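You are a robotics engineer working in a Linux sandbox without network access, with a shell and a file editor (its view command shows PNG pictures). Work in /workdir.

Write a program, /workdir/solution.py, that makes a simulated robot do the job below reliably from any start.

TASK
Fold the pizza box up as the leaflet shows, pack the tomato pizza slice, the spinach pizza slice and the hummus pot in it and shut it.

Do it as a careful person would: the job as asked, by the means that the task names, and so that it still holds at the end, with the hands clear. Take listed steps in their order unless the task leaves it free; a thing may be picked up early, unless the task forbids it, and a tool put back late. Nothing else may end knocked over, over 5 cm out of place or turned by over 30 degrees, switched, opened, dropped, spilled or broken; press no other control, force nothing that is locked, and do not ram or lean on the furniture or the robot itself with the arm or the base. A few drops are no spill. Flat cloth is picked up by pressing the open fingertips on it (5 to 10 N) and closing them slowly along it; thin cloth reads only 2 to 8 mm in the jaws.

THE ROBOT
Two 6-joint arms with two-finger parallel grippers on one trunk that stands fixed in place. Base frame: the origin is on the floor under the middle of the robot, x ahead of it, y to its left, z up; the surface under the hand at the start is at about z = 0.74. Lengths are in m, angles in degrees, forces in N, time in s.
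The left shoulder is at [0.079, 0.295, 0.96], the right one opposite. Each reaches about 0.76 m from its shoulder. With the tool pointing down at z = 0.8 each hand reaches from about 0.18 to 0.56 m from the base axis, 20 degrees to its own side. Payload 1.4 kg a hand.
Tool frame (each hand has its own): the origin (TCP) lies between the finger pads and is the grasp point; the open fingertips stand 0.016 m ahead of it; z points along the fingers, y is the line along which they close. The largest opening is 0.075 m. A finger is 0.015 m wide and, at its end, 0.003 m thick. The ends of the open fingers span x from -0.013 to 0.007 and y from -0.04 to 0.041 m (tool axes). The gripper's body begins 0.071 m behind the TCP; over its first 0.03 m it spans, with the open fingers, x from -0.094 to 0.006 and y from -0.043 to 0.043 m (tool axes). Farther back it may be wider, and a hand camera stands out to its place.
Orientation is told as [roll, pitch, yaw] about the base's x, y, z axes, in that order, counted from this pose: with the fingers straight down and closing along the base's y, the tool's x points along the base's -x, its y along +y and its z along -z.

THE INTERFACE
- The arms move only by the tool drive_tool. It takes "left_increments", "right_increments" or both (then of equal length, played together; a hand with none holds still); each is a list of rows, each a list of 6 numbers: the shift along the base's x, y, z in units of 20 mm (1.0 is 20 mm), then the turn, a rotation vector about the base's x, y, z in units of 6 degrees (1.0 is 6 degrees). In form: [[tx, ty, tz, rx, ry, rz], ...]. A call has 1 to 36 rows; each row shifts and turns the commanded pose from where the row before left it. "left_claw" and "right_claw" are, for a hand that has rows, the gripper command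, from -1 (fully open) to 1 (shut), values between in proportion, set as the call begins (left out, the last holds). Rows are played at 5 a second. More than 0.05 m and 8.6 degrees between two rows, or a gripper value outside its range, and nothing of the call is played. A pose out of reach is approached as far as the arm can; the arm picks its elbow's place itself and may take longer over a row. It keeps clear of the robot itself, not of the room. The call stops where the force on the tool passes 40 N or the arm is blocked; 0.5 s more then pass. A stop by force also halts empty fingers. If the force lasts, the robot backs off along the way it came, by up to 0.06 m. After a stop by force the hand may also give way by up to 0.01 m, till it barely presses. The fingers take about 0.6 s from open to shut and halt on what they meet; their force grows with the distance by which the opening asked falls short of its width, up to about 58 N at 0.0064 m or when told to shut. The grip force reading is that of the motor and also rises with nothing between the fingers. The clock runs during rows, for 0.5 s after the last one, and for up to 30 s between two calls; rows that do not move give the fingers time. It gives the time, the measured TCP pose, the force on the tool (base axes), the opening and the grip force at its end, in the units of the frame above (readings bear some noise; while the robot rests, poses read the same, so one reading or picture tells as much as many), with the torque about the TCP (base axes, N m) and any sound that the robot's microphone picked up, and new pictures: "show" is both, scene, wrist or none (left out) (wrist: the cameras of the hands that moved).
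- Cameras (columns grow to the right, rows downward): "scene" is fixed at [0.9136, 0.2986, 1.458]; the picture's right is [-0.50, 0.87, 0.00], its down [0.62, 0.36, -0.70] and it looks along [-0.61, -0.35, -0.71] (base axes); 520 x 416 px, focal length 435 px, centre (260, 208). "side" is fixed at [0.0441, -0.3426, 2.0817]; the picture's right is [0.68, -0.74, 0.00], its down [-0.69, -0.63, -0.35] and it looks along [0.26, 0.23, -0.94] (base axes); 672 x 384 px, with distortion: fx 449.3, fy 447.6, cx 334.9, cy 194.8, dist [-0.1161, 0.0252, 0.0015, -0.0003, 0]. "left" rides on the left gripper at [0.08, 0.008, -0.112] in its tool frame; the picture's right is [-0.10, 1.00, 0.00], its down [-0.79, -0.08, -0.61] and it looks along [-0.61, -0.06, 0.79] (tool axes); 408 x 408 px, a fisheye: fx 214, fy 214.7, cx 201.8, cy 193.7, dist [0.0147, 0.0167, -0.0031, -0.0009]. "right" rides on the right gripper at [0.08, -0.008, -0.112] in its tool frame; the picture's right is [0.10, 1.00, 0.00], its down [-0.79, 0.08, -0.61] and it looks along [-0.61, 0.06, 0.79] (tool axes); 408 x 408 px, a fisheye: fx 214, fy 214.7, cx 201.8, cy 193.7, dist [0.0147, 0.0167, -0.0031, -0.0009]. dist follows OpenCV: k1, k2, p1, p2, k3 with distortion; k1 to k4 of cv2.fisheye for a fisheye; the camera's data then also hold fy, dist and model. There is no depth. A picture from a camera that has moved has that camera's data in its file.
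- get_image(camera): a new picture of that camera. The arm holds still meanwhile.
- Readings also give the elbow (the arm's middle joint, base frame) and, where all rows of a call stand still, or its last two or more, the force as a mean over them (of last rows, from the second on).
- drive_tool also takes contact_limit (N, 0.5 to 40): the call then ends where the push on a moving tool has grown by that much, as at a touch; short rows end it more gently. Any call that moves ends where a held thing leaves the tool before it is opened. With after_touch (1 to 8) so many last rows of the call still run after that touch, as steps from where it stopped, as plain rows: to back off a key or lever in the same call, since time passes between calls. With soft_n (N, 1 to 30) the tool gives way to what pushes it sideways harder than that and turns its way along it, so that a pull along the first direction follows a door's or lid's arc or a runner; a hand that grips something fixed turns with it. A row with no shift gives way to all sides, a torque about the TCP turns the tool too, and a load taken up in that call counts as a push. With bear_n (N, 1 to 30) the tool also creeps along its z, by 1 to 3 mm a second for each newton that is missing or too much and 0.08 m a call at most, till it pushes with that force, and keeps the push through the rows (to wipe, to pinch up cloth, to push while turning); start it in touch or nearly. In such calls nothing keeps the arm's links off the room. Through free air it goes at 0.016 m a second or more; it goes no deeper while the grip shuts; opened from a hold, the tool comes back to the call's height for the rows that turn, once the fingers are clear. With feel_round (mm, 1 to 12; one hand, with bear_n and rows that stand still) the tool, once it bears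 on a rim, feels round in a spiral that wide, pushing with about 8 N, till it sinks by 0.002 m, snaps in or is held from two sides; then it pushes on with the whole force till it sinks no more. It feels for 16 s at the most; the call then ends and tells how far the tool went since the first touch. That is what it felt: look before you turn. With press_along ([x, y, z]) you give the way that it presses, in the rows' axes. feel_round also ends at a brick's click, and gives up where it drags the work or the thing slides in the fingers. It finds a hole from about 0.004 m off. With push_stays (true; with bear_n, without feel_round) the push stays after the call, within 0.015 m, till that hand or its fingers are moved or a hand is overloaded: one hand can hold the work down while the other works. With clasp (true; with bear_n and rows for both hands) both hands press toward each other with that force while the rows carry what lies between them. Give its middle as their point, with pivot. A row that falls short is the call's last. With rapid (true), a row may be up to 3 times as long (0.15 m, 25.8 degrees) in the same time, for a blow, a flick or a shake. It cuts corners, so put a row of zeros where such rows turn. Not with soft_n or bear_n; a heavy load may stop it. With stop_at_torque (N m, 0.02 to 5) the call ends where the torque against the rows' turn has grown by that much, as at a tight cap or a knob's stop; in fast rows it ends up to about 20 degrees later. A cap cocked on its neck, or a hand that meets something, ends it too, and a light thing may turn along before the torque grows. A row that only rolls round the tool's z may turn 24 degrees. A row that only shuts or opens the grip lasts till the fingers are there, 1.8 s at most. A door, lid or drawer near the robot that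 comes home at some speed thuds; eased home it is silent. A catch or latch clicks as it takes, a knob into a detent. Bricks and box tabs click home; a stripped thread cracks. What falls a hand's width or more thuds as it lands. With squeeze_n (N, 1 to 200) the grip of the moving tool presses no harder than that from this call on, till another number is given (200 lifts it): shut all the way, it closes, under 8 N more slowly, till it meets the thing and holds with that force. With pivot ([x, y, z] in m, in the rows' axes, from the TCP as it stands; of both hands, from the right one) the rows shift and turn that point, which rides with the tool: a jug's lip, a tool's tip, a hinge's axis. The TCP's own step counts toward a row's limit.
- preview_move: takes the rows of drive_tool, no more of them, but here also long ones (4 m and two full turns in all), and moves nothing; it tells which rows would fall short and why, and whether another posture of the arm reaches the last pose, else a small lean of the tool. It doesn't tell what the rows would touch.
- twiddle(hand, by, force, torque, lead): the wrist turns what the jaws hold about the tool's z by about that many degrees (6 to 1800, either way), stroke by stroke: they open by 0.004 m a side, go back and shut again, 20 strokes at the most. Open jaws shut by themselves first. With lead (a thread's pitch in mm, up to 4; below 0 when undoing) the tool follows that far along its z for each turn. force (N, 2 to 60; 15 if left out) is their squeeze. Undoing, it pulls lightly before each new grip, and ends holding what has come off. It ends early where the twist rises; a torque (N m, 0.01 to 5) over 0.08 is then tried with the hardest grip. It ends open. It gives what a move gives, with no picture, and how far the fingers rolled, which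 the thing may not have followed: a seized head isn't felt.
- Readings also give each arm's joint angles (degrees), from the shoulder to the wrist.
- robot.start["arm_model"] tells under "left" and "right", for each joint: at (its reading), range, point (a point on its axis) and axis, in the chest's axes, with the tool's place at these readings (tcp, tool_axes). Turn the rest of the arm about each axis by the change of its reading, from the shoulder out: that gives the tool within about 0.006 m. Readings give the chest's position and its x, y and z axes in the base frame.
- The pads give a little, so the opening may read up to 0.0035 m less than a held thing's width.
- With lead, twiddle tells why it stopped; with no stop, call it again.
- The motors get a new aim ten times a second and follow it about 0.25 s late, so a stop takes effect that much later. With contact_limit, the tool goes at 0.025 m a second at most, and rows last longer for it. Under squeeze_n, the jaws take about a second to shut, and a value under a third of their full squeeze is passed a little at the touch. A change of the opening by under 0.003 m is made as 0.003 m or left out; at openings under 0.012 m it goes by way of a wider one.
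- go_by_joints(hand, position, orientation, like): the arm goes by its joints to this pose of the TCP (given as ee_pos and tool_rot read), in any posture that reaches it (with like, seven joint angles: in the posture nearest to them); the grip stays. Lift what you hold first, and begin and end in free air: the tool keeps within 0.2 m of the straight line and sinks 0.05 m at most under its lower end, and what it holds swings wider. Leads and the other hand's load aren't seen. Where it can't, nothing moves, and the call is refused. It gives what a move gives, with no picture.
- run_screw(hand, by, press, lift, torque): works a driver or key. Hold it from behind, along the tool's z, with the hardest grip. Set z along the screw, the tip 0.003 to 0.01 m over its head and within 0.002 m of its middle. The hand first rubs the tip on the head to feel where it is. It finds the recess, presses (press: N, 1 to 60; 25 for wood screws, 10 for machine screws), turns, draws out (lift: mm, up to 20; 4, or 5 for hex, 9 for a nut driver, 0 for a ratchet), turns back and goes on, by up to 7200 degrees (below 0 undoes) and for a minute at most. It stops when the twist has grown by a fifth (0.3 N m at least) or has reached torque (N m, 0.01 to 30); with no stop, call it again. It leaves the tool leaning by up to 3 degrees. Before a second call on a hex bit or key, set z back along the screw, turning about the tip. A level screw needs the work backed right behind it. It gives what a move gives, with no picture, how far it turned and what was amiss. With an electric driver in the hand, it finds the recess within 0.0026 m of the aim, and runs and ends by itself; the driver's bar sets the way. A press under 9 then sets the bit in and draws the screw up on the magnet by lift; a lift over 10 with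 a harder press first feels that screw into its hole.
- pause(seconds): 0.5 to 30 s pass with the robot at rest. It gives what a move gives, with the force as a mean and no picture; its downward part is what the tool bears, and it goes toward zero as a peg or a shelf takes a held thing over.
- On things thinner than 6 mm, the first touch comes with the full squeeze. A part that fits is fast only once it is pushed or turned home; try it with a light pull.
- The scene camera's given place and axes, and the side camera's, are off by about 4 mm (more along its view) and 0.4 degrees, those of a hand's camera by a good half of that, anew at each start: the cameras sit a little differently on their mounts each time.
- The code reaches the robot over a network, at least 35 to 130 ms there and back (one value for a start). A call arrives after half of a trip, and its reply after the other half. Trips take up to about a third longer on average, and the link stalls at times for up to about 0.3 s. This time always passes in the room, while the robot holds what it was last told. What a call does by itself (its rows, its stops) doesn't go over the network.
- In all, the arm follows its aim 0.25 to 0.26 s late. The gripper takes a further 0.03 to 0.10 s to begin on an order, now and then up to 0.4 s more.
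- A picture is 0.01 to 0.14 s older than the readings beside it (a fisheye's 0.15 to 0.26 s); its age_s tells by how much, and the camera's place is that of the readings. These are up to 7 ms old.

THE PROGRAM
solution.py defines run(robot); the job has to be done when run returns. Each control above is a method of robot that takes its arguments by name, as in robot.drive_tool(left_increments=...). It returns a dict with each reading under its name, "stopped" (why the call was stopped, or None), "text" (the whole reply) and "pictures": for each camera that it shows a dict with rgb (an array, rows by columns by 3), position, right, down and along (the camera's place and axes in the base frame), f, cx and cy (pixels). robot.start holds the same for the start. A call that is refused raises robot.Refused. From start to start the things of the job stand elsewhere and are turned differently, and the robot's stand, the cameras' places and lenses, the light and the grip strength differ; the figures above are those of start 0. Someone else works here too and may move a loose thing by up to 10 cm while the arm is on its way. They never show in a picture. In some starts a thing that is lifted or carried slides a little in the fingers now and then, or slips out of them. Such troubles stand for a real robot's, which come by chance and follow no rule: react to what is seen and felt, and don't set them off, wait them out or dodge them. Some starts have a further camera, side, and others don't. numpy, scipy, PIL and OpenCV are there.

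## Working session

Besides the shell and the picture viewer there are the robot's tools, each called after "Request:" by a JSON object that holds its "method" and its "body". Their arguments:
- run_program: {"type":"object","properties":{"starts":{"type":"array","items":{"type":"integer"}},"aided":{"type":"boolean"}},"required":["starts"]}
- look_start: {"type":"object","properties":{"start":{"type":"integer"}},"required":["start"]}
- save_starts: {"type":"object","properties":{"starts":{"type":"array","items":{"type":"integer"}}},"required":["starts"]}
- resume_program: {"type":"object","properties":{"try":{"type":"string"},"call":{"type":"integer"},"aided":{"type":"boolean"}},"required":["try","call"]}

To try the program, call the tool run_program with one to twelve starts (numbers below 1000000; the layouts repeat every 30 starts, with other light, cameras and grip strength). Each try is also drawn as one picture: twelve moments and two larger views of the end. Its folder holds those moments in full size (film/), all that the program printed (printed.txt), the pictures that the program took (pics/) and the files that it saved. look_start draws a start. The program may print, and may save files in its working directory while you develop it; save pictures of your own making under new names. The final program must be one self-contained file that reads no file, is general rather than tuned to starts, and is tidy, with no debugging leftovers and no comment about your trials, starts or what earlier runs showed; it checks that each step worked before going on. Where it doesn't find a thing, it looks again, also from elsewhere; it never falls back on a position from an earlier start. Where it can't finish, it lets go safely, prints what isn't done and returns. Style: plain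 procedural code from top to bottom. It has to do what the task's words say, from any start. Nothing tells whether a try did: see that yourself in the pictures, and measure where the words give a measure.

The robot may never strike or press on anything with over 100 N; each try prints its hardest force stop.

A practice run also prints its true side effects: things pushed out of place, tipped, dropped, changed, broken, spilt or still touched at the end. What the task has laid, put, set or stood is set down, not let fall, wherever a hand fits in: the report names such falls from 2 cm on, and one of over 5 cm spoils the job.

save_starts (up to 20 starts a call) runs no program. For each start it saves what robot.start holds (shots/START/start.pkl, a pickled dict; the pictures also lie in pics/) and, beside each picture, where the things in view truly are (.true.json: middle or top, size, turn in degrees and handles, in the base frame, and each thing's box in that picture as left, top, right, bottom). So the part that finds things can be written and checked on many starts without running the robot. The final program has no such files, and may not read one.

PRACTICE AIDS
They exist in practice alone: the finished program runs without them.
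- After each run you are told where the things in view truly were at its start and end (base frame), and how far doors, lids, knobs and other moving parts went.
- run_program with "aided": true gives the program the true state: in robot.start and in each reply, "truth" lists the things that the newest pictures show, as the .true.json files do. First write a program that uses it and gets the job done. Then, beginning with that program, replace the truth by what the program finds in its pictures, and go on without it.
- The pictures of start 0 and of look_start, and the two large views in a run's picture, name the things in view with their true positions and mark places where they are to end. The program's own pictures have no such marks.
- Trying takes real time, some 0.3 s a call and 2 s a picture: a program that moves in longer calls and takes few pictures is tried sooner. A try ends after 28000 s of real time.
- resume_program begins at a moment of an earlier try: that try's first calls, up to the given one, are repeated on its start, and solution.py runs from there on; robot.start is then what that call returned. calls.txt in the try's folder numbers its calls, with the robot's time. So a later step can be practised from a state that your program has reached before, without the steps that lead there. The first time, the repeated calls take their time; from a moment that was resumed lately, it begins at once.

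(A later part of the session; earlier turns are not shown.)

```bash
cd /workdir && cat src/g_pack.py
```

```text
from f_fold import *


# ---------------------------------------------------------------- packing the food

PAD = (0, 0, 7)                                        # mm: the point between the pads that takes the middle of a piece
HOME = mm(380, 130, 740)                               # where the left hand picks things up most easily
PLACES = {TOMATO: (-21, -38), SPINACH: (-26, 29), POT: (55, 16)}
NOTHING = cKDTree([[0, 0, 0]])
BAYS = {TOMATO: ((-90, -77), (42, -4)), SPINACH: ((-90, -12), (31, 69)), POT: ((25, -18), (90, 69))}


def width(name):
    return FOOD_SIZE[name][0] * 1000


def foot(name, T, spin=0.0):
    """The frame under the middle of a piece; x runs along a slice."""
    return T @ pose([0, 0, -FOOD_SIZE[name][2]], turn([0, 0, 90 + spin]))


def foot_like(name, frame):
    """The frame under a piece as it was last seen, turned as nearly like this one as its shape allows."""
    spin = heading(frame) - heading(foot(name, world["food"][name]))
    return foot(name, world["food"][name], spin if name == POT else 180 * np.round(spin / 180))


def holding(frame, tilt, z=0.0):
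    return spot((0, 0, 10 + z), facing(tilt=tilt), PAD, frame)


def leeway(hand, T, jaws, things, elbow=BENT):
    """How much room a pose leaves: mm from other things, the table and the trunk, and degrees in the joints, also a little higher."""
    points, body = apply(T, hand_points(jaws)), hand_points(jaws)[:, 2] < -0.04
    room = min(clearance(things, points) - 4, 1000 * (points[body, 2].min() - TABLE) - 8, trunk_gap(points))
    for height in (0, 60):
        room = room if room < 0 else min(room, joint_room(hand, raised(T, height), elbow) - 3)
    return room


def choose_grip(name, T, things):
    """The best way to take a piece that lies so, and to set it into the box: its leeway, frame and tilt."""
    place = world["box"] @ pose(mm(*PLACES[name], 2.6)) if world["angles"]["back"] > 20 else pose(HOME)
    tilts = [tilt for tilt in ((23, 27, 31) if name == POT else range(0, 36, 7))
             if leeway("left", holding(place, tilt), 0, NOTHING, STRETCHED) > 0]
    frames = [foot(name, T, spin) for spin in range(0, 360, 15 if name == POT else 180)]
    if in_box(T):
        frames, things = [foot_like(name, world["box"])], NOTHING
    grips = [(leeway("left", holding(frame, tilt), width(name) + 18, things), frame, tilt) for frame in frames for tilt in tilts]
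    return max(grips, key=lambda grip: grip[0] if grip[0] < 0 else 20 + min(grip[0], 14) - abs(grip[2] - 10) / 5, default=(-90, T, 0))


def seek(name):
    """Look for a piece of food from one place after another, till several views agree on it."""
    views = []
    world["food"].pop(name, None)
    for x, y, tilt, yaw in LOOKOUTS:
        approach("left", over_table(x, y, 0.98, tilt, yaw), jaws=WIDEST, squeeze_n=200)
        views.append(take_view("left"))
        if find_food(name, views + [take_view(camera) for camera in world["cameras"]]) > 1:
            break
    if name not in world["food"]:
        raise NotDone(f"the {name} was not found")
    for view in views:
        carve(view)


def see_food(name, hand, reach=0.13):
    """Find a piece anew from where the hand is, and the hand's height with it. Gives whether it lies where it was thought to."""
    before, view = world["food"][name], take_view(hand)
    if not any(find_food(name, [view], before, r) for r in sorted({reach, 0.13})):
        seek(name)
        return False
    rise = rise_of(view, name, world["food"][name])
    print(f"rise {rise:.1f}")
    if abs(rise) > 3:
        correct(hand, raised(true_pose(hand), -rise), true_joints(hand))
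        view["pose"] = raised(view["pose"], -rise)
        find_food(name, [view], world["food"][name], 0.032)
    carve(view)
    now = world["food"][name]
    return np.linalg.norm((now - before)[:2, 3]) < 0.02 and (name == POT or abs(now[:3, 0] @ before[:3, 0]) > cosd(15))


def touch_down(hand, T, press):
    """Lower the tool from close above till it bears lightly. Gives by how many mm it stays above the pose."""
    move(hand, T, step=0.005, push=(0, 0, 0))
    high = (true_pose(hand) - T)[2, 3] * 1000
    for _ in range(4):
        follow(hand, [raised(T, high - z) for z in (1, 2, 2, 2)], (0, 0, -press))
        before, high = high, (true_pose(hand) - T)[2, 3] * 1000
        if before - high < 3:
            break
    print(f"touch {high:.1f} after {_ + 1}")
    return high


def way_in(name, things):
    """The first stretch of the shortest clear way over the table to where a piece can be picked up, or None."""
    T = world["food"][name]
    steps = np.array(list(product(range(-30, 7), range(-12, 25), [0])))
    shifts, start = steps * 0.0125, np.abs(steps).sum(1).argmin()
    places = T[:3, 3] + shifts
    room = things.query(food_rim(name, T)[::2] + shifts[:, None], distance_upper_bound=0.03)[0].min(1) * 1000
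    free = (room > min(4, room[start] - 1)) & (places[:, 0] > min(world["near edge"] + 0.05, T[0, 3] - 0.001))
    toll = np.where(free, 4 - 3 * ramp(room, 3, 20), 1e6)
    links = cKDTree(shifts).sparse_distance_matrix(cKDTree(shifts), 0.029).multiply(toll)
    costs, previous = dijkstra(links, indices=start, return_predecessors=True)
    ends = (costs < 2) & (costs > 0) & (steps % 2 == 0).all(1) & (np.linalg.norm(places - world["left"]["points"][1], axis=1) < 0.68)
    for k in sorted(np.where(ends)[0], key=lambda k: costs[k]):
        if choose_grip(name, pose(shifts[k]) @ T, things)[0] > 5:
            most = 0.08 if name == POT else 0.055
            while np.linalg.norm(shifts[previous[k]]) > 0.8 * most:
                k = previous[k]
            return shifts[k] * min(1, most / np.linalg.norm(shifts[k]))
    return None


def touching(name, along, axes, z=0):
    """The pose with the shut fingertips over a piece, a little way (mm) from its middle."""
    lowest = (7 * (axes[2, 0] < -0.1), -3 * np.clip(3 * axes[2, 1], -1, 1), 16)
    return spot(along + (0, 0, z), axes, lowest, pose(world["food"][name][:3, 3]))


def choose_touch(name, way, things):
    """The hand, the place on a piece and the tool's axes with which to draw it along this way."""
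    T, best, chosen = world["food"][name], -np.inf, None
    places = [-5 * unit(way)] if name == POT else [along * T[:3, 1] for along in (0, 22, -22, 41, -41)]
    for hand, along, tilt, swing, spin in product(HANDS, places, (10, 18, 26, 31, 36, 41, 50, 58, 66), (0, 20, -20), (0, 45, -45, 90, -90)):
        bearing = np.degrees(np.arctan2(*(T[:2, 3] - world[hand]["points"][0, :2])[::-1]))
        axes = turn([0, 0, bearing + swing]) @ facing(tilt=tilt) @ turn([0, 0, spin])
        ease = -np.linalg.norm(along) / 12 - tilt / 20 - abs(swing) / 20 - abs(spin) / 45 - 3 * (hand == "right")
        ease -= 12 * (name != POT) * ramp(tilt, 34, 48) + 25 * (tilt > 45 and abs(spin) < 90)     # tilted so, the pads no longer touch
        rating = ease + 12
        for share in (0, 0.5, 1):
            if rating > best:
                room = leeway(hand, pose(share * way) @ touching(name, along, axes), 0, things, STRETCHED - 6 * share)
                rating = min(rating, ease + room / 2 - 30 * (room < 0))
        if rating > best:
            best, chosen = rating, (hand, along, axes)
    print(f"touch rating {best:.1f} {chosen[:2]} z {chosen[2][:, 2].round(2).tolist()} x {chosen[2][:, 0].round(2).tolist()}")
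    return chosen


def draw_in(name):
    """Slide a piece, under the lightly pressing fingertips, toward where it can be picked up."""
    things, follows = obstacles(name), 0.94
    press = 4 if name == POT else min(3.8, 2.6 + 0.4 * world["idle drags"])
    way = way_in(name, things)
    way = (0.02 * unit((HOME - world["food"][name][:3, 3]) * [1, 1, 0]) if way is None else way) / follows
    hand, along, axes = choose_touch(name, way, things)
    park(OTHER[hand])
    approach(hand, touching(name, along, axes, 60), 105 if hand == "left" else 200, jaws=0, squeeze_n=200)
    if see_food(name, hand):
        start = world["food"][name][:3, 3]
        move(hand, touching(name, along, axes, 14))
        settle(hand, touching(name, along, axes, 14), 3)
        if -9 < touch_down(hand, touching(name, along, axes), press) < 12:
            T, push = true_pose(hand), press * (0.5 * unit(way) @ world["box"][:3, :3] - [0, 0, 1])
            for shares in stretches(np.linspace(0, 1, int(np.linalg.norm(way) / 0.012) + 2), 4):
                risen = (true_pose(hand) - T)[2, 3] * 1000
                if risen > -5:
                    follow(hand, [raised(pose(share * way) @ T, risen) for share in shares], push, fade=1, rest=0)
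                    print(f"  tip {(true_pose(hand) - T)[:3, 3] * 1000} J3 {read_joints(hand)[2]:.0f}")
                    DEV['peek'] and peek(hand, 'drag')
            world["food"][name] = pose((true_pose(hand) - T)[:3, 3] * [follows, follows, 0]) @ world["food"][name]
        print(f"dragged {way * 1000} tip {apply(true_pose(hand), mm(7, 0, 16)) * 1000} true {DEV['things'].get(name, {}).get('centre')}")
        let_up(hand, 80)
        see_food(name, hand)
        world["idle drags"] = (world["idle drags"] + 1) * ((world["food"][name][:3, 3] - start) @ way < 0.3 * way @ way)
    park("right")


def pick(name, frame, tilt):
    """Take a piece by its sides. Gives its pose in the frame under the fingers, or None."""
    jaws = width(name) + (12 if in_box(frame) else 18)
    approach("left", holding(frame, tilt, 60), jaws=jaws, squeeze_n=200)
    if in_box(frame):
        look("left")
    for z, reach in ((32, 0.024 if in_box(frame) else 0.13), (27, 0.024)):
        if not see_food(name, "left", reach):
            return None
        frame = foot_like(name, frame)
        move("left", holding(frame, tilt, z), step=0.01)
        settle("left", holding(frame, tilt, z), 1.5)
    for astray in (0.0035 if name == POT else 0.008, 0.007 if name == POT else 0.014):
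        high = touch_down("left", holding(frame, tilt), 1.5)
        if high > 9:
            break
        correct("left", raised(true_pose("left"), -high), true_joints("left"))
        find_food(name, [take_view("left")], world["food"][name], 0.024)
        frame = foot_like(name, frame)
        off = (frame[:3, 3] - apply(true_pose("left"), mm(*PAD))) @ frame[:3, :3]
        peek("left", f"high {high:.1f} off {off[:2] * 1000}")
        if abs(off[0]) < astray and abs(off[1]) < astray + 0.003:
            if shut_on(name):
                return pose([off[0], 0, 0]) @ inverse(frame) @ world["food"][name]
            break
        move("left", raised(true_pose("left"), 9), holding(frame, tilt, 9), step=0.006)
        settle("left", holding(frame, tilt, 9))
    stay("left", 3, jaws=jaws, squeeze_n=200)
    move("left", lifted(true_pose("left"), 65))
    if high > 9 and not in_box(frame):
        draw_in(name)
    return None


def holds(name):
    return -12 < opening("left") - width(name) < 3


def shut_on(name):
    for _ in range(3):
        if opening("left") > width(name) + 1:
            stay("left", 6, jaws=0, squeeze_n=5 if name == POT else 3.5)
    peek("left", "shut")
    return holds(name)


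def free_floor():
    """The corners (mm) of the part of the floor that the lid's wings and flap leave free."""
    far, near = (85 - 40 * sind(max(0, world["angles"][name] - 91)) for name in WINGS)
    return np.array([0.5 - near, -77]), np.array([far + 1, 69])


def place_for(name):
    """Where in the box a piece goes: its usual place, or a little farther from what is packed already."""
    outline = apply(inverse(foot(name, pose())), food_rim(name, pose()))[:, :2] * 1000
    outline = np.vstack([outline, [(x, side * (width(name) / 2 + 8)) for x in (-8, 8) for side in (-1, 1)]])
    shifts = np.stack(np.meshgrid(*[np.arange(-6.0, 7)] * 2), -1).reshape(-1, 2)
    points = (shifts + PLACES[name])[:, None] + outline
    others = np.vstack([[1, 1, 0]] + [food_rim(other, T) for other, T in world["packed"].items()])[:, :2] * 1000
    low, high = free_floor()
    room = np.min([cKDTree(others).query(points)[0], (points - low).min(2), (high - points).min(2)], 0).min(1)
    return shifts[np.argmax(np.minimum(room, 6) - 0.15 * np.linalg.norm(shifts, axis=1))] + PLACES[name]


def lower(T):
    """Lower the left hand in stages till it, or what it holds, bears. Gives by how many mm it stays above the pose."""
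    for z in (22, 7):
        move("left", raised(T, z), step=0.008)
        if (true_pose("left") - T)[2, 3] * 1000 > z + 7:
            return (true_pose("left") - T)[2, 3] * 1000
        settle("left", raised(T, z), 1.2)
    return touch_down("left", T, 1.5)


def set_down(name, T, most=11):
    """Lower the held piece and let go, unless it comes to rest too many mm too high. Gives by how many it did."""
    high = lower(T)
    peek("left", f"set {high:.1f}")
    if high < most:
        stay("left", 4, jaws=width(name) + 7, squeeze_n=200)
    move("left", raised(true_pose("left"), 65 - high), step=0.012)
    return high


def carry(name, goal):
    """Take the held piece to a pose, no higher than the things on the way require."""
    things, load = obstacles(name), np.vstack([hand_points(60), RING * 0.055 + mm(*TIP), RING * 0.03 + mm(*TIP)])
    for height in (66, 100, 130):
        ends = lifted(true_pose("left"), height), lifted(goal, height)
        if clearance(things, np.vstack([apply(T, load) for T in between(*ends, 0.015, 10)])) > 9:
            break
    move("left", *ends, goal, step=0.015)


def put(name, tilt, seat):
    """Lay the held piece in the box; if it then lies too far along, take it as before and set it right. Gives whether it lies there."""
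    def under():
        return world["box"] @ pose(mm(*place, 2.6) - [seat[0, 3], 0, 0])

    place = place_for(name)
    carry(name, holding(under(), tilt, 62))
    views = look("left")
    frame = true_pose("left") @ inverse(holding(pose(), tilt))
    T, score = search_food(views[:1], name, frame @ seat, 0.024, 0)
    print("in hand", (inverse(frame) @ T)[:2, 3] * 1000, round(score, 2), "was", round(seat[0, 3] * 1000, 1), "to", place)
    if score > 0.45 and abs((inverse(frame) @ T)[1, 3]) < 0.005:
        seat[0, 3] = (inverse(frame) @ T)[0, 3]
    for tries_left in range(4, -1, -1):
        if not holds(name):
            return False
        high = set_down(name, holding(under(), tilt))
        if high >= 11:
            seat[0, 3] += np.sign(place[0]) * (0.007 if high > 28 else -0.005)
            continue
        world["food"][name] = under() @ seat
        review()
        astray = world["packed"].get(name, pose())[:2, 3] * 1000 - place
        if name not in world["packed"] or lies_well(name) or abs(astray[0]) < 2 or abs(astray[1]) > 8 or not tries_left:
            return True
        approach("left", holding(under(), tilt, 62), jaws=width(name) + 10, squeeze_n=200)
        look("left")
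        world["food"][name] = world["box"] @ world["packed"].pop(name)
        if lower(holding(under(), tilt)) < max(7, high + 4):
            shut_on(name)
        move("left", raised(true_pose("left"), 22), step=0.008)
        seat[0, 3] += astray[0] / 1000
    return False


def take(name):
    """Bring a piece within reach and pick it up. Gives the hand's tilt and the piece's pose under the fingers, or None."""
    picks = 0
    for _ in range(12):
        rating, frame, tilt = choose_grip(name, world["food"][name], obstacles(name))
        print("grip", round(rating, 1), frame[:2, 3] * 1000, round(heading(frame)), tilt)
        picks = (picks + 1) * (rating > 0 and picks < 3)
        if not picks and in_box(world["food"][name]):
            break
        seat = pick(name, frame, tilt) if picks else draw_in(name)
        if seat is not None:
            return tilt, seat
    return None


def lay_aside(name, tilt, seat, needed):
    """Lay the held piece on the table, clear of all things and of the room that is needed."""
    def rating(frame):
        rim = food_rim(name, frame @ seat)[::2]
        room = min(clearance(things, rim), clearance(needed, rim), 1000 * (rim[:, 0].min() - world["near edge"]) + 10, 20)
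        if room > 5:
            room = min(room, 8 + leeway("left", holding(frame, tilt), width(name) + 18, things))
        return room - 30 * np.linalg.norm(frame[:3, 3] - HOME)

    things = obstacles(name)
    places = product(world["near edge"] + np.arange(0.02, 0.32, 0.015), np.arange(0.05, 0.4, 0.02), range(-90, 91, 30))
    frame = max((pose([x, y, TABLE], turn([0, 0, spin])) for x, y, spin in places), key=rating)
    print("aside", frame[:2, 3] * 1000, round(heading(frame)), round(rating(frame), 1))
    carry(name, holding(frame, tilt, 40))
    set_down(name, holding(frame, tilt), np.inf)
    world["food"][name] = frame @ seat
    see_food(name, "left")


def make_room(stage, cost):
    """Lay aside the food that keeps the box from a much better place for a stage. Gives whether there was any."""
    box, least = choose_station(stage, cKDTree(other_things()))
    needed = room_needed(stage, box)
    names = [name for name, T in world["food"].items() if least < cost - 40 and clearance(needed, food_rim(name, T)) < 10]
    for name in names:
        park("right")
        held = take(name)
        if held:
            lay_aside(name, *held, needed)
    return bool(names)


def fetch(name):
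    """Pick a piece up and lay it in the box, or else back on the table. Gives whether it lies in the box."""
    held = take(name)
    try:
        return bool(held) and put(name, *held)
    finally:
        if held and holds(name):
            lay_aside(name, *held, room_needed("pack", world["box"]))


def review():
    """See how the pieces lie in the box."""
    approach("left", spot((-10, 0, 110), facing(tilt=12)), jaws=WIDEST, squeeze_n=200)
    views = look("left")
    for name in PLACES:
        T = world["box"] @ world["packed"].pop(name) if name in world["packed"] else world["food"].get(name)
        if T is not None and in_box(T):
            world["food"].pop(name, None)
            if any(find_food(name, views, T, reach) for reach in (0.024, 0.1)) and in_box(world["food"][name]):
                world["packed"][name] = inverse(world["box"]) @ world["food"].pop(name)
                print(name[0], world["packed"][name][:2, 3] * 1000, round(heading(world["packed"][name])))


def lies_well(name):
    """Whether a piece is in the box, and leaves room for the pieces to come and for the lid's wings and flap."""
    if name not in world["packed"]:
        return False
    rim = food_rim(name, world["packed"][name])[:, :2] * 1000
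    bounds = [free_floor()] + [BAYS[name]] * (len(world["packed"]) < len(PLACES))
    return all((rim > low).all() and (rim < high).all() for low, high in bounds)


def hindrance(name):
    """Nothing for a piece that can be picked up where it lies; the more, the farther off another is, or if it is hemmed in."""
    if name not in world["food"] or choose_grip(name, world["food"][name], obstacles(name))[0] > 0:
        return 0.0
    return np.linalg.norm(world["food"][name][:3, 3] - HOME) + (way_in(name, obstacles(name)) is None)


def unpacked():
    """The pieces that are not in the box, and those in it that are still worth setting right."""
    return [name for name in PLACES if name not in world["packed"] or not lies_well(name) and world["attempts"].count(name) < 3]


def pack_next():
    """Pack the missing piece that is easiest to get at."""
    place_box("pack")
    park("right")
    name = min(unpacked(), key=lambda name: world["attempts"].count(name) // 2 + hindrance(name))
    world["attempts"].append(name)
    if name in world["packed"]:
        world["food"][name] = world["box"] @ world["packed"].pop(name)
    if name not in world["food"]:
        seek(name)
    if not fetch(name):
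        seek(name)
        review()
    return not unpacked()
```

```bash
cd /workdir && cat src/d_see.py
```

```text
from c_arm import *


# ---------------------------------------------------------------- looking

JOINT_DOUBT = np.array([0.3, 0.5, 0.5, 0.8, 0.8, 0.8])     # degrees by which a joint's offset may change between looks
LOOKOUTS = ((0.28, 0.15, 8, 0), (0.36, 0.33, 20, -10), (0.47, 0.12, 28, -10), (0.36, 0.0, 10, -10), (0.52, 0.0, 35, -25))
CELLS = np.stack(np.meshgrid(np.arange(0.15, 0.8, 0.01), np.arange(0.06, 0.5, 0.01), TABLE + np.arange(0.005, 0.1, 0.015), indexing="ij"), -1)


def view_of(camera, picture, doubt=1.0):
    if camera in HANDS:
        T, J = forward(camera, true_joints(camera))
        J = J * np.repeat([np.pi / 180, 1], 3)[:, None] * JOINT_DOUBT * doubt
        covariance = J @ J.T + np.diag(np.repeat([0.001, 0.1], 3)) ** 2
        view = make_view(picture, T @ world[camera]["mount"], T[:3, 3], covariance, world["near edge"])
        return dict(view, camera=camera, joints=true_joints(camera))
    T = world["cameras"].get(camera, camera_pose(picture))
    spread = [0.001, 0.06] if camera in world["cameras"] else [0.004, 0.35]
    return dict(make_view(picture, T, T[:3, 3], np.diag(np.repeat(spread, 3)) ** 2, world["near edge"]), camera=camera)


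def take_view(camera, doubt=1.0):
    return view_of(camera, world["robot"].get_image(camera=camera)["pictures"][camera], doubt)


def adopt(view):
    """Keep what a fit has shown about a camera's place."""
    if view["camera"] in HANDS:
        correct(view["camera"], view["pose"] @ inverse(world[view["camera"]]["mount"]), view["joints"])
    else:
        world["cameras"].setdefault(view["camera"], view["pose"])


def level(T):
    return pose([*T[:2, 3], TABLE], turn([0, 0, heading(T)]))


def heading(T):
    return np.degrees(np.arctan2(T[1, 0], T[0, 0]))


def expect(name, angle, doubt):
    """Note the angle that a crease should have now, for the next look to check."""
    world["angles"][name], world["doubts"][name], world["play"][name] = float(angle), doubt, 2.0


def track(**angles):
    """Note the angles that the hands hold these creases at, so nearly that the next look only has to adjust them."""
    for name, angle in angles.items():
        world["angles"][name], world["play"][name] = float(angle), 1.5 if name == "back" else 4.0
        world["doubts"].pop(name, None)


def front_bend():
    """How far the inner wall is turned over against the front wall."""
    return world["angles"]["top"] + world["angles"]["inner"]


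def best_angles(views, box, angles, name):
    """Try all angles of a crease that is in doubt; those of the front and back walls go together with the bend above."""
    def rated(tries, index, reach):
        surprise = np.array([sum((one[key] - world["angles"][key]) ** 2 for key in one) for one in tries]) / world["doubts"][name] ** 2
        return scan_angles(views, box, [{**angles, **one} for one in tries], index, reach) - np.minimum(4, surprise / 2)

    def refined(one):
        spread = {**dict.fromkeys(HINGES, 0.1), **dict.fromkeys(one, 6.0)}
        found = fit_box([dict(view) for view in views], box, {**angles, **one}, [1e-4] * 3 + [0.01] * 3, spread, (8, 6, 4, 2))[1]
        return {key: found[key] for key in one}

    behind = [ear for ear in HINGES if ear.endswith(name + " ear")]
    index = EDGES[edges_moved_by([name, *behind]) & ~edges_moved_by({"flap"} & set(world["doubts"]) - {name})]
    if name not in ("front", "back"):
        ears = [key for key in world["doubts"] if PANELS[key][0] == name and " ear" in key]
        steps = np.arange(-60 if " ear" in name else 0, np.clip(world["angles"][name] + 1.4 * world["doubts"][name], 100, 150), 2.0)
        tries = [{name: angle, **dict.fromkeys(ears, bend)} for bend in (0, -10, -20, -32)[:4 if ears else 1] for angle in steps]
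        return tries[np.argmax(np.convolve(np.pad(rated(tries, index, 1.5), 1, "edge"), [1, 2, 1], "valid"))]
    best = []
    for walls in np.arange(0, 108, 3.0).reshape(-1, 4):
        tries = [{"front": wall, "top": bend / 2, "inner": bend / 2} if name == "front" else {"back": wall, "lid": bend / 2}
                 for wall in walls[walls < 97] for bend in np.arange(0, 196, 6.0) if name == "back" or bend < front_bend() + 100]
        best.append(refined(tries[np.argmax(rated(tries, index[::2], 3.0))]))
    return best[np.argmax(rated(best, index, 1.5))]


def fit_state(views, box, shift):
    """The box's pose and angles that fit the views best, and the share of its edges that are found with them."""
    def trial(start):
        copies = [dict(view) for view in views]
        return share_found(copies, *fit_box(copies, start, angles, box_spread, world["play"], (14, 9, 6, 4, 3), sure)[:2], sure)

    angles, doubts = dict(world["angles"]), world["doubts"]
    box_spread = [shift, shift, 0.0002, 0.1, 0.1, shift * 300]
    sure = EDGES[~edges_moved_by(doubts)]
    if shift > 0.007:
        box = max([box] + [pose(0.016 * way) @ box for way in RING[::4]], key=lambda start: trial(start) + 0.02 * (start is box))
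    box, angles, _ = fit_box(views, box, angles, box_spread, world["play"], (14, 9, 6, 4), sure)
    scanned = [name for name in HINGES if name in doubts and name not in ("top", "inner")]
    for name in scanned * min(len(scanned), 2):
        angles.update(best_angles(views, box, angles, name))
    play = {**world["play"], **dict.fromkeys(doubts, 6.0)}
    box, angles, _ = fit_box(views, box, angles, box_spread, play, (4, 3, 2))
    for step in (mm(0, -7, -3), mm(0, 7, 3))[:2 * (front_bend() > 150)]:     # one edge of the rolled wall's top may be taken for the other
        others = [dict(view, pose=pose(box[:3, :3] @ step * (view["camera"] in HANDS)) @ view["pose"]) for view in views]
        other = fit_box(others, box, angles, box_spread, play, (9, 6, 4, 2))[:2]
        if share_found(others, *other) > share_found(views, box, angles) + 0.005:
            views[:], (box, angles) = others, other
    return box, angles, max(share_found(some, box, angles) for some in (views, [view for view in views if view["camera"] in HANDS]))


def share_found(views, box, angles, index=EDGES):
    found, due = edge_support(views, box, angles, index)
    return found.sum() / (due.sum() + 10)


def registered(view, box):
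    """The view with its camera's pose sought afresh, if that rides on a hand, for a box at this place."""
    if view["camera"] not in HANDS:
        return dict(view, pose=view["given"])
    angles, sure = world["angles"], EDGES[~edges_moved_by(world["doubts"])]
    seen = search_box([dict(view, pose=view["given"])], box, angles, 0.06, 8)
    tries = [dict(view, pose=T @ view["given"]) for T in (np.eye(4), box @ inverse(seen))]
    for one in tries:
        fit_box([one], box, angles, [1e-4] * 3 + [0.01] * 3, world["play"], (14, 9, 6, 4, 3), sure)
    return max(tries, key=lambda one: share_found([one], box, angles, sure))


def look(*cameras, shift=0.002):
    """Take pictures and bring up to date where the box and the hands are; search if the box is not where it was."""
    views = [take_view(camera) for camera in cameras]
    box, angles, share = fit_state(views, world["box"], shift)
    if share < 0.56:
        others = [dict(view, pose=view["given"]) for view in views]
        others += [take_view(camera) for camera in world["cameras"] if camera not in cameras]
        found = search_box(others, world["box"], world["angles"], 0.14, 30)
        again = fit_state(others, found, 0.01)
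        if min(share_found([view], *again[:2]) for view in others[:len(views)]) < 0.5:
            others = [registered(view, again[0]) for view in others]
            again = fit_state(others, again[0], 0.005)
        if again[2] > share:
            views, (box, angles, share) = others, again
    world["share"] = share
    if share < 0.4:
        raise Halted("the box was not seen")
    moved = np.linalg.norm(box[:2, 3] - world["box"][:2, 3])
    world.update(box=level(box), angles=angles, doubts={})
    for view in views:
        adopt(view)
    if moved > 0.03 + shift:
        raise Halted("the box has been moved")
    return views


def calibrate_mount(hand, reply):
    """Measure a hand camera's place from a picture of its open fingers, and keep the clearest result."""
    arm, picture = world[hand], reply["pictures"][hand]
    given = inverse(read_pose(reply, hand)) @ camera_pose(picture)
    mount, share = fit_mount(picture, given, 1 if hand == "right" else -1)
    if share > arm.get("mount share", -1):
        arm["mount"], arm["mount share"] = mount if share > 0.5 else given, share


def over_table(x, y, z, tilt=0, yaw=0):
    return pose([x, y, z], turn([0, 0, yaw]) @ facing(tilt=tilt))


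def find_blank():
    """Find the flat blank with all cameras, and with it where each camera truly is. Gives the views."""
    for x, y, enough in ((0.29, 0.0, 0.6), (0.25, 0.12, 0.55), (0.33, -0.06, 0.5)):
        move("right", over_table(x, -0.27 - y / 2, 0.98, 10), jaws=WIDEST, step=0.035)
        move("left", over_table(x, 0.16 + y, 0.98, 10), jaws=WIDEST, step=0.035)
        world["cameras"] = {}
        views = [take_view(camera) for camera in world["robot"].start["pictures"] if camera not in HANDS]
        find_near_edge(views)
        box = search_box(views, pose([0.44, -0.12, TABLE]), world["angles"], 0.28, 180)
        x, y = np.clip(box[:2, 3], (0.36, -0.14), (0.45, 0))
        move("right", over_table(x - 0.08, y - 0.19, 0.95, 10), step=0.035)
        move("left", over_table(x - 0.08, y + 0.08, 0.95, 10), step=0.035)
        for hand in HANDS:
            reply = dict(world["reply"], **world["robot"].get_image(camera=hand))
            calibrate_mount(hand, reply)
            views.append(registered(view_of(hand, reply["pictures"][hand], 3.0), box))
        box = fit_state(views, box, 0.02)[0]
        print("shares", np.array([share_found([view], box, world["angles"]) for view in views]).round(2).tolist(), world["near edge"], (box[:2, 3] * 1000).round(0), heading(box))
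        if min(share_found([view], box, world["angles"]) for view in views[-2:]) > enough:
            world["box"] = level(box)
            for view in views:
                adopt(view)
            return views
    raise NotDone("the box's blank was not found")


def table_end(views, axis, places, across):
    """Where along x or y, among these places, the pale table begins."""
    points = np.full((len(places), len(across), 3), TABLE)
    points[..., axis], points[..., 1 - axis] = places[:, None], across
    step, score = np.eye(3)[axis] * 0.008, 0
    for view in views:
        pale = 1 - ramp(view["brown"], 0.15, 0.3)
        score = score + (seen_at(view, pale * view["free"], points + step) * seen_at(view, 1 - pale, points - step)).mean(1)
    score = np.convolve(score, [1, 2, 3, 2, 1], "same") / 9
    return places[score.argmax()] if score.max() > 0.25 else places[0]


def find_near_edge(views):
    world["near edge"] = table_end(views, 0, np.arange(0.08, 0.45, 0.002), np.arange(-0.45, 0.3, 0.01))
    for view in views:
        view["table"] = world["near edge"]


def box_points(box):
    """Points along the edges of the box as it is folded now, if it stood at this place."""
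    panels = placed_panels(box, world["angles"])[EDGE_PANEL[::2]]
    return np.einsum("nij,nj->ni", panels[:, :3, :3], EDGE_POINT[::2]) + panels[:, :3, 3]


def food_rim(name, T, margin=0.0):
    """Points round the top and the bottom of a piece."""
    size = FOOD_SIZE[name]
    corners = np.sign(RING[3::6]) * (size / 2 + margin)
    rim = RING * (size[0] / 2 + margin) if name == POT else np.linspace(corners, np.roll(corners, 1, 0), 20).reshape(-1, 3)
    return apply(T, np.vstack([rim, rim - [0, 0, size[2]]]))


def carve(view):
    """Strike out of the map of other things all cells round which a view shows only the table, the box or the food."""
    shapes = [apply(T, np.c_[outline, np.zeros(len(outline))])
              for T, (_, _, _, outline) in zip(placed_panels(world["box"], world["angles"]), PANELS.values())]
    known = np.zeros(view["brown"].shape, np.uint8)
    for shape in shapes + [food_rim(name, T, 0.008) for name, T in world["food"].items()]:
        rim = np.linspace(shape, np.roll(shape, 1, 0), 6).reshape(-1, 3)
        pixels = project(view["picture"], apply(inverse(view["pose"]), rim))
        cv2.fillConvexPoly(known, cv2.convexHull(pixels.round().astype(np.int32)), 1)
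    clear = view["free"] * np.maximum(cv2.dilate(known, np.ones((5, 5), np.uint8)), view["brown"] < 0.27)
    room = cv2.distanceTransform(clear.astype(np.uint8), cv2.DIST_L2, 3) / view["picture"]["f"]
    world["taken"] &= seen_at(view, room, CELLS) * np.linalg.norm(CELLS - view["pose"][:3, 3], axis=-1) < 0.005


def other_things():
    """Points on what stands on the table beside the box and the food."""
    taken = world["taken"]
    standing = cv2.morphologyEx(taken[..., :2].all(2).astype(np.uint8), cv2.MORPH_OPEN, np.ones((3, 3), np.uint8))
    cells = CELLS[taken & (cv2.distanceTransform(1 - standing, cv2.DIST_L2, 3) < 2.5)[..., None]]
    return np.vstack([cells, cells + [0, 0, 0.01], [0, 0, 0]])


def obstacles(without=None):
    """A search tree of points on the things on the table: all but the box, or all but one piece of food."""
    points = [other_things()]
    points += [food_rim(name, T, margin) for name, T in world["food"].items() if name != without for margin in (0, -0.012)]
    if without:
        points += [box_points(world["box"])] + [food_rim(name, world["box"] @ T) for name, T in world["packed"].items()]
    return cKDTree(np.vstack(points))


def in_box(T):
    return (np.abs(apply(inverse(world["box"]), T[:3, 3])[:2]) < (0.091, 0.081)).all()


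def off_the_card(places):
    """Which of these places lie beside the box, or on its floor between the walls."""
    hull = ConvexHull(box_points(world["box"])[:, :2]).equations
    within = (np.abs(apply(inverse(world["box"]), places)[:, :2]) < (0.072, 0.06)).all(1) & (world["angles"]["back"] > 20)
    return (places[:, :2] @ hull[:, :2].T + hull[:, 2] > 0).any(1) | within


def find_food(name, views, near=pose([0.5, 0.12, TABLE]), reach=0.34):
    """Search the table, or the neighbourhood of a place, for a piece of food. Gives how clearly it showed, or 0."""
    T = level(near) @ pose([0, 0, FOOD_SIZE[name][2] + CARD * (reach < 0.2 and in_box(near))])
    T, score = search_food(views, name, T, reach, 180 if reach > 0.05 else 15, off_the_card)
    if score < 0.55:
        return 0.0
    world["food"][name] = T
    return score


def survey():
    """Find the blank, the food, the table's ends and what else stands on it."""
    world.update(angles=dict.fromkeys(HINGES, 0.0), play=dict.fromkeys(HINGES, 0.2), doubts={}, food={}, packed={}, attempts=[], box=np.eye(4))
    world.update({"near edge": 0.0, "idle drags": 0})
    for hand in HANDS:
        calibrate_mount(hand, world["robot"].start)
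    views = find_blank()
    for x, y, tilt, yaw in LOOKOUTS[:3]:
        find_near_edge(views)
        move("left", over_table(x, y, 0.98, tilt, yaw), step=0.035)
        try:
            views += look("left")[:1]
        except Halted:
            views.append(take_view("left"))
    for name in FOOD_SIZE:
        find_food(name, [view for view in views if view["camera"] != "right"])
    world["wall"] = table_end(views, 1, np.arange(-0.8, -0.3, 0.002), world["near edge"] + np.arange(0.02, 0.35, 0.01))
    world["far limit"] = box_points(world["box"])[:, 0].max() + 0.03
    world["taken"] = CELLS[..., 0] > world["near edge"] + 0.015
    for view in views:
        if view["camera"] in HANDS:
            carve(view)
    return views
```

```bash
cd /workdir && cat src/c_arm.py
```

```text
from b_track import *


# ---------------------------------------------------------------- the arms

HANDS = ("left", "right")
OTHER = dict(zip(HANDS, HANDS[::-1]))
JOINTS = [0, 1, 3, 4, 5, 6]
STIFFNESS = np.array([80.0, 80, 80, 10, 10, 10])       # N m per radian
FLEX = np.array([0.03, 0.035, 0.065, 0.065, 0.1, 0])   # the share of a joint's give that its reading misses
MOST_LEAD = 15.0                                       # degrees by which a joint's command may lead
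MOST_GAP = (0.106, 0.135)                              # m at the tool, under a weak and a strong push; more counts as blocked
STRETCHED, BENT, STEADY = 24.0, 42.0, 60.0             # degrees: the straightest elbow to reach, to grasp and not to tremble
TIP = (0, 0, 16)                                       # mm: between the fingertips, in the tool's frame
WIDEST = 75.0                                          # mm
TABLE = 0.74
SHORTFALL = re.compile(r"out of reach.*\(row (\d+): (.*); short by ([\d.]+) m and ([\d.]+) degrees")

world = {}                                             # the robot, its last reply and all that is known of the scene


class Halted(Exception):
    """A move ended against something, or what the hand worked on was not as it should be."""


class NotDone(Exception):
    """A step could not be finished."""


def start_arms(robot):
    reply = robot.start
    world.update(robot=robot, reply=reply, heard="")
    for hand in HANDS:
        model = reply["arm_model"][hand]
        chest = pose(reply["chest position"], np.array(reply["chest axes"]).T)
        u, _, vt = np.linalg.svd(chest[:3, :3] @ np.array(model["tool_axes"]).T)
        world[hand] = {
            "points": apply(chest, np.array(model["point"])[JOINTS]),
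            "axes": np.array([unit(chest[:3, :3] @ model["axis"][k]) for k in JOINTS]),
            "at": np.array(model["at"])[JOINTS], "range": np.array(model["range"])[JOINTS],
            "tool": pose(apply(chest, model["tcp"]), u @ vt),
            "command": read_pose(reply, hand), "adrift": False,
            "offset": np.zeros(6),                     # true joint angles less those read
            "lag": np.array([[0.33, 1.05, 0.45, 0.55, 0.75, 0.45],           # command less reading, turning up
                             [-0.37, -1.25, -0.85, -0.47, -0.8, -0.6]]),      # and turning down
            "push": np.zeros(6),                       # force and torque that the tool is asked to exert
        }
        world[hand]["range"][2, 0] = STRETCHED


def forward(hand, joints):
    """The tool's pose at these joint angles, and its Jacobian."""
    arm = world[hand]
    T, points, axes = np.eye(4), [], []
    for point, axis, angle in zip(arm["points"], arm["axes"], joints - arm["at"]):
        points.append(apply(T, point))
        axes.append(T[:3, :3] @ axis)
        T = T @ about(point, axis * angle)
    T = T @ arm["tool"]
    return T, np.hstack([np.cross(axes, T[:3, 3] - points), axes]).T


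def pose_error(goal, T):
    return np.r_[goal[:3, 3] - T[:3, 3], cv2.Rodrigues(goal[:3, :3] @ T[:3, :3].T)[0].ravel()]


def solve(hand, goal, joints):
    """Joint angles for a tool pose, from a guess near by, and whether they meet it."""
    for _ in range(25):
        T, J = forward(hand, joints)
        error = pose_error(goal, T)
        if np.abs(error).max() < 2e-5:
            return joints, True
        step = np.degrees(np.linalg.solve(J.T @ J + 1e-6 * np.eye(6), J.T @ error))
        joints = joints + step / max(1.0, np.abs(step).max() / 25)
    return joints, False


def reach_for(hand, goal, joints):
    """Joint angles for the next pose of a path; at the end of its reach, the tool leans rather than falls short."""
    limits = world[hand]["range"] + world[hand]["offset"][:, None] + [2, -2]
    found, met = solve(hand, goal, joints)
    if met and np.array_equal(found, np.clip(found, *limits.T)):
        return found
    weight = np.repeat([1, 0.04], 3)
    for _ in range(8):
        T, J = forward(hand, joints)
        error = pose_error(goal, T) * weight
        bounds = np.radians(limits.T - joints)
        joints = joints + 0.7 * np.degrees(lsq_linear(J * weight[:, None], error, bounds, "bvls").x)
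    if np.linalg.norm(error) > 0.015:
        raise Halted("a pose is out of reach")
    return joints


def posture(hand, goal):
    """The joint readings at a pose; far out of range where it can't be reached."""
    arm = world[hand]
    way = goal[:3, 3] - arm["points"][0]
    heading = np.degrees(np.arctan2(way[1], way[0])) * np.sign(arm["axes"][0][2])
    joints, met = solve(hand, goal, np.array([heading, 45.0, 90, 45, 90, 0]))
    return (joints - arm["offset"] + 180) % 360 - 180 if met else arm["range"][:, 0] - 90


def joint_room(hand, goal, elbow=STRETCHED):
    """By how many degrees the joints stay within their ranges at a pose; below zero where it is out of reach."""
    joints, limits = posture(hand, goal), world[hand]["range"]
    return min(*(joints - limits[:, 0]), *(limits[:, 1] - joints), joints[2] - elbow)


def read_joints(hand):
    reply = world["reply"]
    return solve(hand, read_pose(reply, hand), np.array(reply[hand + "_joint angles"])[JOINTS])[0]


def give(hand, joints, push):
    """How far each joint's command has to lead for the tool to push with this force and torque."""
    J = forward(hand, joints)[1]
    lead = J.T @ push / STIFFNESS
    gap = np.linalg.norm(J[:3] @ lead) + 1e-9
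    most = np.interp(np.linalg.norm(push[:3]) * min(1, MOST_GAP[1] / gap), (20, 24), MOST_GAP)
    return np.degrees(lead) / max(1.0, np.degrees(np.abs(lead).max()) / MOST_LEAD, gap / most)


def lag(hand, way=0):
    """By how much the command has to lead for each joint to turn up (1), turn down (-1) or rest (0)."""
    up, down = world[hand]["lag"]
    return (up + down + way * (up - down)) / 2


def true_joints(hand):
    joints = read_joints(hand) + world[hand]["offset"]
    return joints - FLEX * give(hand, joints, world[hand]["push"])


def true_pose(hand):
    return forward(hand, true_joints(hand))[0]


def correct(hand, T, joints):
    """Learn the joints' offsets from where the tool is found to be at these angles."""
    world[hand]["offset"] = world[hand]["offset"] + solve(hand, T, joints)[0] - joints


def opening(hand):
    return world["reply"][hand + "_opening"] * 1000


def wrench(T, at, force):
    """Force and torque about the TCP, for a force in the box's axes at a point of the tool (mm), and a torque if given."""
    load = (np.r_[force, 0, 0, 0][:6].reshape(2, 3) @ world["box"][:3, :3].T).ravel()
    return load + np.r_[0, 0, 0, np.cross(T[:3, :3] @ mm(*at), load[:3])]


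def between(a, b, step, turn_step=4.0):
    """Poses from after a up to b, evenly spaced."""
    shift, spin = b[:3, 3] - a[:3, 3], turn_vector(b[:3, :3] @ a[:3, :3].T)
    count = int(max(1, np.ceil(np.linalg.norm(shift) / step), np.ceil(np.linalg.norm(spin) / turn_step)))
    return [pose(a[:3, 3] + shift * k / count, turn(spin * k / count) @ a[:3, :3]) for k in range(1, count + 1)]


def command_pose(hand, joints):
    limits = world[hand]["range"]
    return forward(hand, np.clip(joints, limits[:, 0] + 1.5, limits[:, 1] - 1.5))[0]


def commands_for(hand, path, pushes):
    """Commands that make the soft, rubbing joints follow a path of true poses and exert the given pushes."""
    arm = world[hand]
    joints = [true_joints(hand)]
    for goal in path:
        joints.append(reach_for(hand, goal, joints[-1]))
    joints = np.array(joints)
    loads = [(1 + FLEX) * give(hand, q, push) for q, push in zip(joints, [arm["push"]] + pushes)]
    steps = np.diff(joints, axis=0)
    aims, lead = [], np.zeros(6)
    for k in range(len(steps)):
        ahead = steps[k:k + 3].sum(0) if k + 1 < len(steps) else steps[max(0, k - 2):].sum(0)
        lead = np.where(np.abs(ahead) > 0.06, np.sign(ahead), lead * 0.7)
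        if k == 0:
            aims.append(joints[0] + lag(hand, 0.8 * lead) + loads[0])
        aims.append(joints[k + 1] + lag(hand, lead) + loads[k + 1])
    arm["push"] = pushes[-1]
    return [command_pose(hand, q - arm["offset"]) for q in aims], joints


def fell_short(hand, reply, poses):
    """After a row that the arm could not reach, note what is commanded now. Gives the poses left, moved off what was in the way."""
    row, reason, far, angle = SHORTFALL.search(reply["text"]).groups()
    a, b = poses[int(row) - 1:int(row) + 1]
    step = pose_error(b, a)
    sizes = np.array([np.linalg.norm(step[:3]) * 1000, np.degrees(np.linalg.norm(step[3:]))])
    share = np.clip(1 - sizes @ [float(far) * 1000, float(angle)] / (sizes @ sizes + 1e-9), 0, 1)
    world[hand].update(command=pose(a[:3, 3] + share * step[:3], turn(share * np.degrees(step[3:])) @ a[:3, :3]), adrift=True)
    if "other arm" in reason:
        away = unit((true_pose(hand) - true_pose(OTHER[hand]))[:3, 3] * [1, 1, 0])
    else:
        away = np.array([1.0, 0, 0]) if "body" in reason else unit(world[hand]["points"][1] - b[:3, 3])
    return [pose(0.005 * away) @ T for T in poses[int(row):]]


def play(hand, poses, jaws=None, **options):
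    """Send commanded poses to a hand. Gives whether all were played; a push that is only held up is no reason to halt."""
    arm, shortfalls = world[hand], 0
    bearing = arm["push"].any() or np.linalg.norm(arm["command"][:3, 3] - world["reply"][hand + "_ee_pos"]) > 0.03
    if jaws is not None:
        options[hand + "_claw"] = float(np.clip(1 - 2 * jaws / WIDEST, -1, 1))
    while poses:
        path = [arm["command"]]
        for goal in poses:
            path += between(path[-1], goal, 0.045, 8.0)
        steps = [pose_error(b, a) for a, b in zip(path, path[1:37])]
        options[hand + "_increments"] = [np.r_[step[:3] / 0.02, np.degrees(step[3:]) / 6].round(5).tolist() for step in steps]
        arm["command"], poses = path[len(steps)], path[37:]
        reply = world["reply"] = world["robot"].drive_tool(**options)
        world["heard"] += " ".join(line for line in reply["text"].split("\n") if line.startswith("heard"))
        if reply["stopped"]:
            pushes = {one: world[one]["push"] for one in HANDS}
            for one in HANDS:
                world[one].update(command=read_pose(reply, one), push=np.zeros(6), adrift=True)
            if pushes[OTHER[hand]].any():
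                lean_on(OTHER[hand], pushes[OTHER[hand]])
            if "left the tool" in reply["stopped"] or "blocked" in reply["stopped"] and bearing:
                return False
            raise Halted(reply["stopped"])
        if SHORTFALL.search(reply["text"]):
            poses, shortfalls = fell_short(hand, reply, path), shortfalls + 1
            if shortfalls > 6:
                raise Halted("a pose was out of reach")
    return True


def restart_command(hand):
    """Make the commanded pose known again after the arm has stopped or fallen short of it."""
    reply = world["reply"]
    with suppress(world["robot"].Refused):
        world["reply"] = world["robot"].go_by_joints(hand=hand, position=reply[hand + "_ee_pos"], orientation=reply[hand + "_tool_rot"],
                                                     like=reply[hand + "_joint angles"])
        world[hand].update(command=read_pose(reply, hand), push=np.zeros(6), adrift=False)


def lean_on(hand, push):
    """Exert a force and torque from where the tool stands."""
    arm = world[hand]
    for _ in range(3):
        joints, arm["push"] = true_joints(hand), push
        if play(hand, [command_pose(hand, joints - arm["offset"] + lag(hand) + (1 + FLEX) * give(hand, joints, push))] * 2):
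            return
    raise Halted("a push could not be kept up")


def follow(hand, path, push=(0, 0, 0), at=TIP, jaws=None, rest=1, fade=4, **options):
    """Take the tool along true poses, one a row, while its push (N, box axes) goes over to the given ones."""
    arm = world[hand]
    forces = np.broadcast_to(np.asarray(push, float), (len(path), np.shape(push)[-1]))
    for _ in range(4):
        shares = np.minimum(1, np.arange(1, len(path) + 1) / min(len(path), fade))
        pushes = [arm["push"] * (1 - share) + share * wrench(T, at, force) for T, force, share in zip(path, forces, shares)]
        commands, joints = commands_for(hand, path, pushes)
        if play(hand, commands + commands[-1:] * rest, jaws, **options):
            return joints
        here = true_pose(hand)
        nearest = np.argmin([np.linalg.norm(pose_error(T, here) * [1, 1, 1, 0.1, 0.1, 0.1]) for T in path])
        left = np.minimum(np.arange(nearest, max(len(path), nearest + 3)), len(path) - 1)
        path, forces = [path[k] for k in left], forces[left]
    raise Halted("the move was cut short again and again")


def stay(hand, rows, push=(0, 0, 0), **options):
    follow(hand, [true_pose(hand)] * rows, push, **options)


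def move(hand, *goals, step=0.02, **options):
    """Go through free air by way of these poses, easing in at the end, and learn how far the joints lag."""
    arm, path = world[hand], [true_pose(hand)]
    for goal in goals:
        if len(path) == 1 or np.abs(pose_error(goal, path[-1])).max() > 1e-4:
            path += between(path[-1], goal, step, 5.0)
    last = pose_error(path[-1], path[-2])
    ending = [pose(path[-1][:3, 3] - last[:3] * f, turn(-np.degrees(last[3:]) * f) @ path[-1][:3, :3]) for f in (0.45, 0.15, 0)]
    joints = follow(hand, path[1:-1] + ending, **options)
    if len(joints) > 4 and joints[-4:, 2].min() > BENT + 12 and "push" not in options and not arm["adrift"]:
        reached = read_joints(hand)
        lead, last = solve(hand, arm["command"], reached)[0] - reached, joints[-1] - joints[-4]
        for j in np.where((np.abs(last) > 0.4) & (np.abs(last) < 5))[0]:
            way = int(last[j] < 0)
            if abs(lead[j] - arm["lag"][way, j]) < 1.0:
                arm["lag"][way, j] += 0.3 * np.clip(lead[j] - arm["lag"][way, j], -0.5, 0.5)


def settle(hand, goal, within=1.2):
    """Nudge the tool till it is within so many mm of its goal; a joint that has hardly any way to go is left alone."""
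    arm = world[hand]
    weight = np.array([1000, 1000, 700, 60, 60, 40.0])
    for _ in range(5):
        joints = read_joints(hand)
        T, J = forward(hand, joints + arm["offset"])
        error = pose_error(goal, T) * weight
        if np.linalg.norm(error[:3]) < within and np.linalg.norm(error[3:]) < 1.5:
            break
        used = np.ones(6, bool)
        while True:
            step = np.zeros(6)
            step[used] = np.degrees(np.linalg.lstsq(J[:, used] * weight[:, None], error, rcond=0.002)[0])
            size = np.where(used, np.abs(step), np.inf)
            if size.min() > 0.2 or used.sum() == 2:
                break
            used[size.argmin()] = False
        aims = [joints + f * step + lag(hand, g * np.sign(step)) for f, g in ((0, 0.6), (0.6, 0.9), (1, 0.95))]
        play(hand, [command_pose(hand, q) for q in aims])
    else:
        arm["adrift"] |= np.linalg.norm(error[:3]) > 4


def steer(hand, path, pushes, at=TIP, extra=(0, 0, 0), gain=0.5, **options):
    """Follow a short stretch in touch with the work. Gives the push to add on the next one, to make up what it fell short."""
    pushes = np.array(pushes, float)
    pushes[..., :3] += extra
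    follow(hand, path, pushes, at, **options)
    T, J = forward(hand, true_joints(hand))
    J = J[:3] + np.cross(J[3:].T, T[:3, :3] @ mm(*at)).T
    short = apply(path[-1], mm(*at)) - apply(T, mm(*at))
    more = np.clip(gain * np.linalg.solve(J @ (J / STIFFNESS).T, short) @ world["box"][:3, :3], -1.5, 1.5)
    world[hand]["push"] = world[hand]["push"] + wrench(T, at, more)
    return extra + more


# Poses over the box are given in mm in its frame.

def facing(yaw=0, lean=0, tilt=0):
    """The tool's axes: turned by yaw, its fingertips tilted away from the robot and then leant toward the front wall."""
    return turn([lean, 0, 0]) @ turn([0, -tilt, 0]) @ tool_matrix(0, 0, yaw)


def spot(point, axes, at=TIP, frame=None):
    """The tool's pose that has a point of it at a place over the box, or in another frame."""
    return (world["box"] if frame is None else frame) @ pose(mm(*point) - axes @ mm(*at), axes)


def where(hand, at=TIP):
    return apply(inverse(world["box"]) @ true_pose(hand), mm(*at)) * 1000


def raised(T, height):
    return pose(mm(0, 0, height)) @ T


def lifted(T, height):
    """The pose, raised if need be till the fingertips are so many mm over the table."""
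    return raised(T, max(0, height - (apply(T, mm(*TIP))[2] - TABLE) * 1000))


def approach(hand, goal, height=105, **options):
    """Go to a pose by way of a safe height; the hand takes a half turn by way of its middle position."""
    way = [lifted(true_pose(hand), height), lifted(goal, height), goal]
    if world[hand]["adrift"]:
        move(hand, way[0])
        restart_command(hand)
    if way[0][:3, 0] @ goal[:3, 0] < cosd(150):
        way.insert(1, pose((way[0] + way[1])[:3, 3] / 2 - mm(40, 0, 0), facing()))
    move(hand, *way, step=0.03, **options)


def stretches(way, rows):
    """The rows of numbers that lead evenly from each line of a table to the next."""
    way = np.array(way, float)
    return [np.linspace(a, b, rows + 1)[1:] for a, b in zip(way, way[1:])]
```

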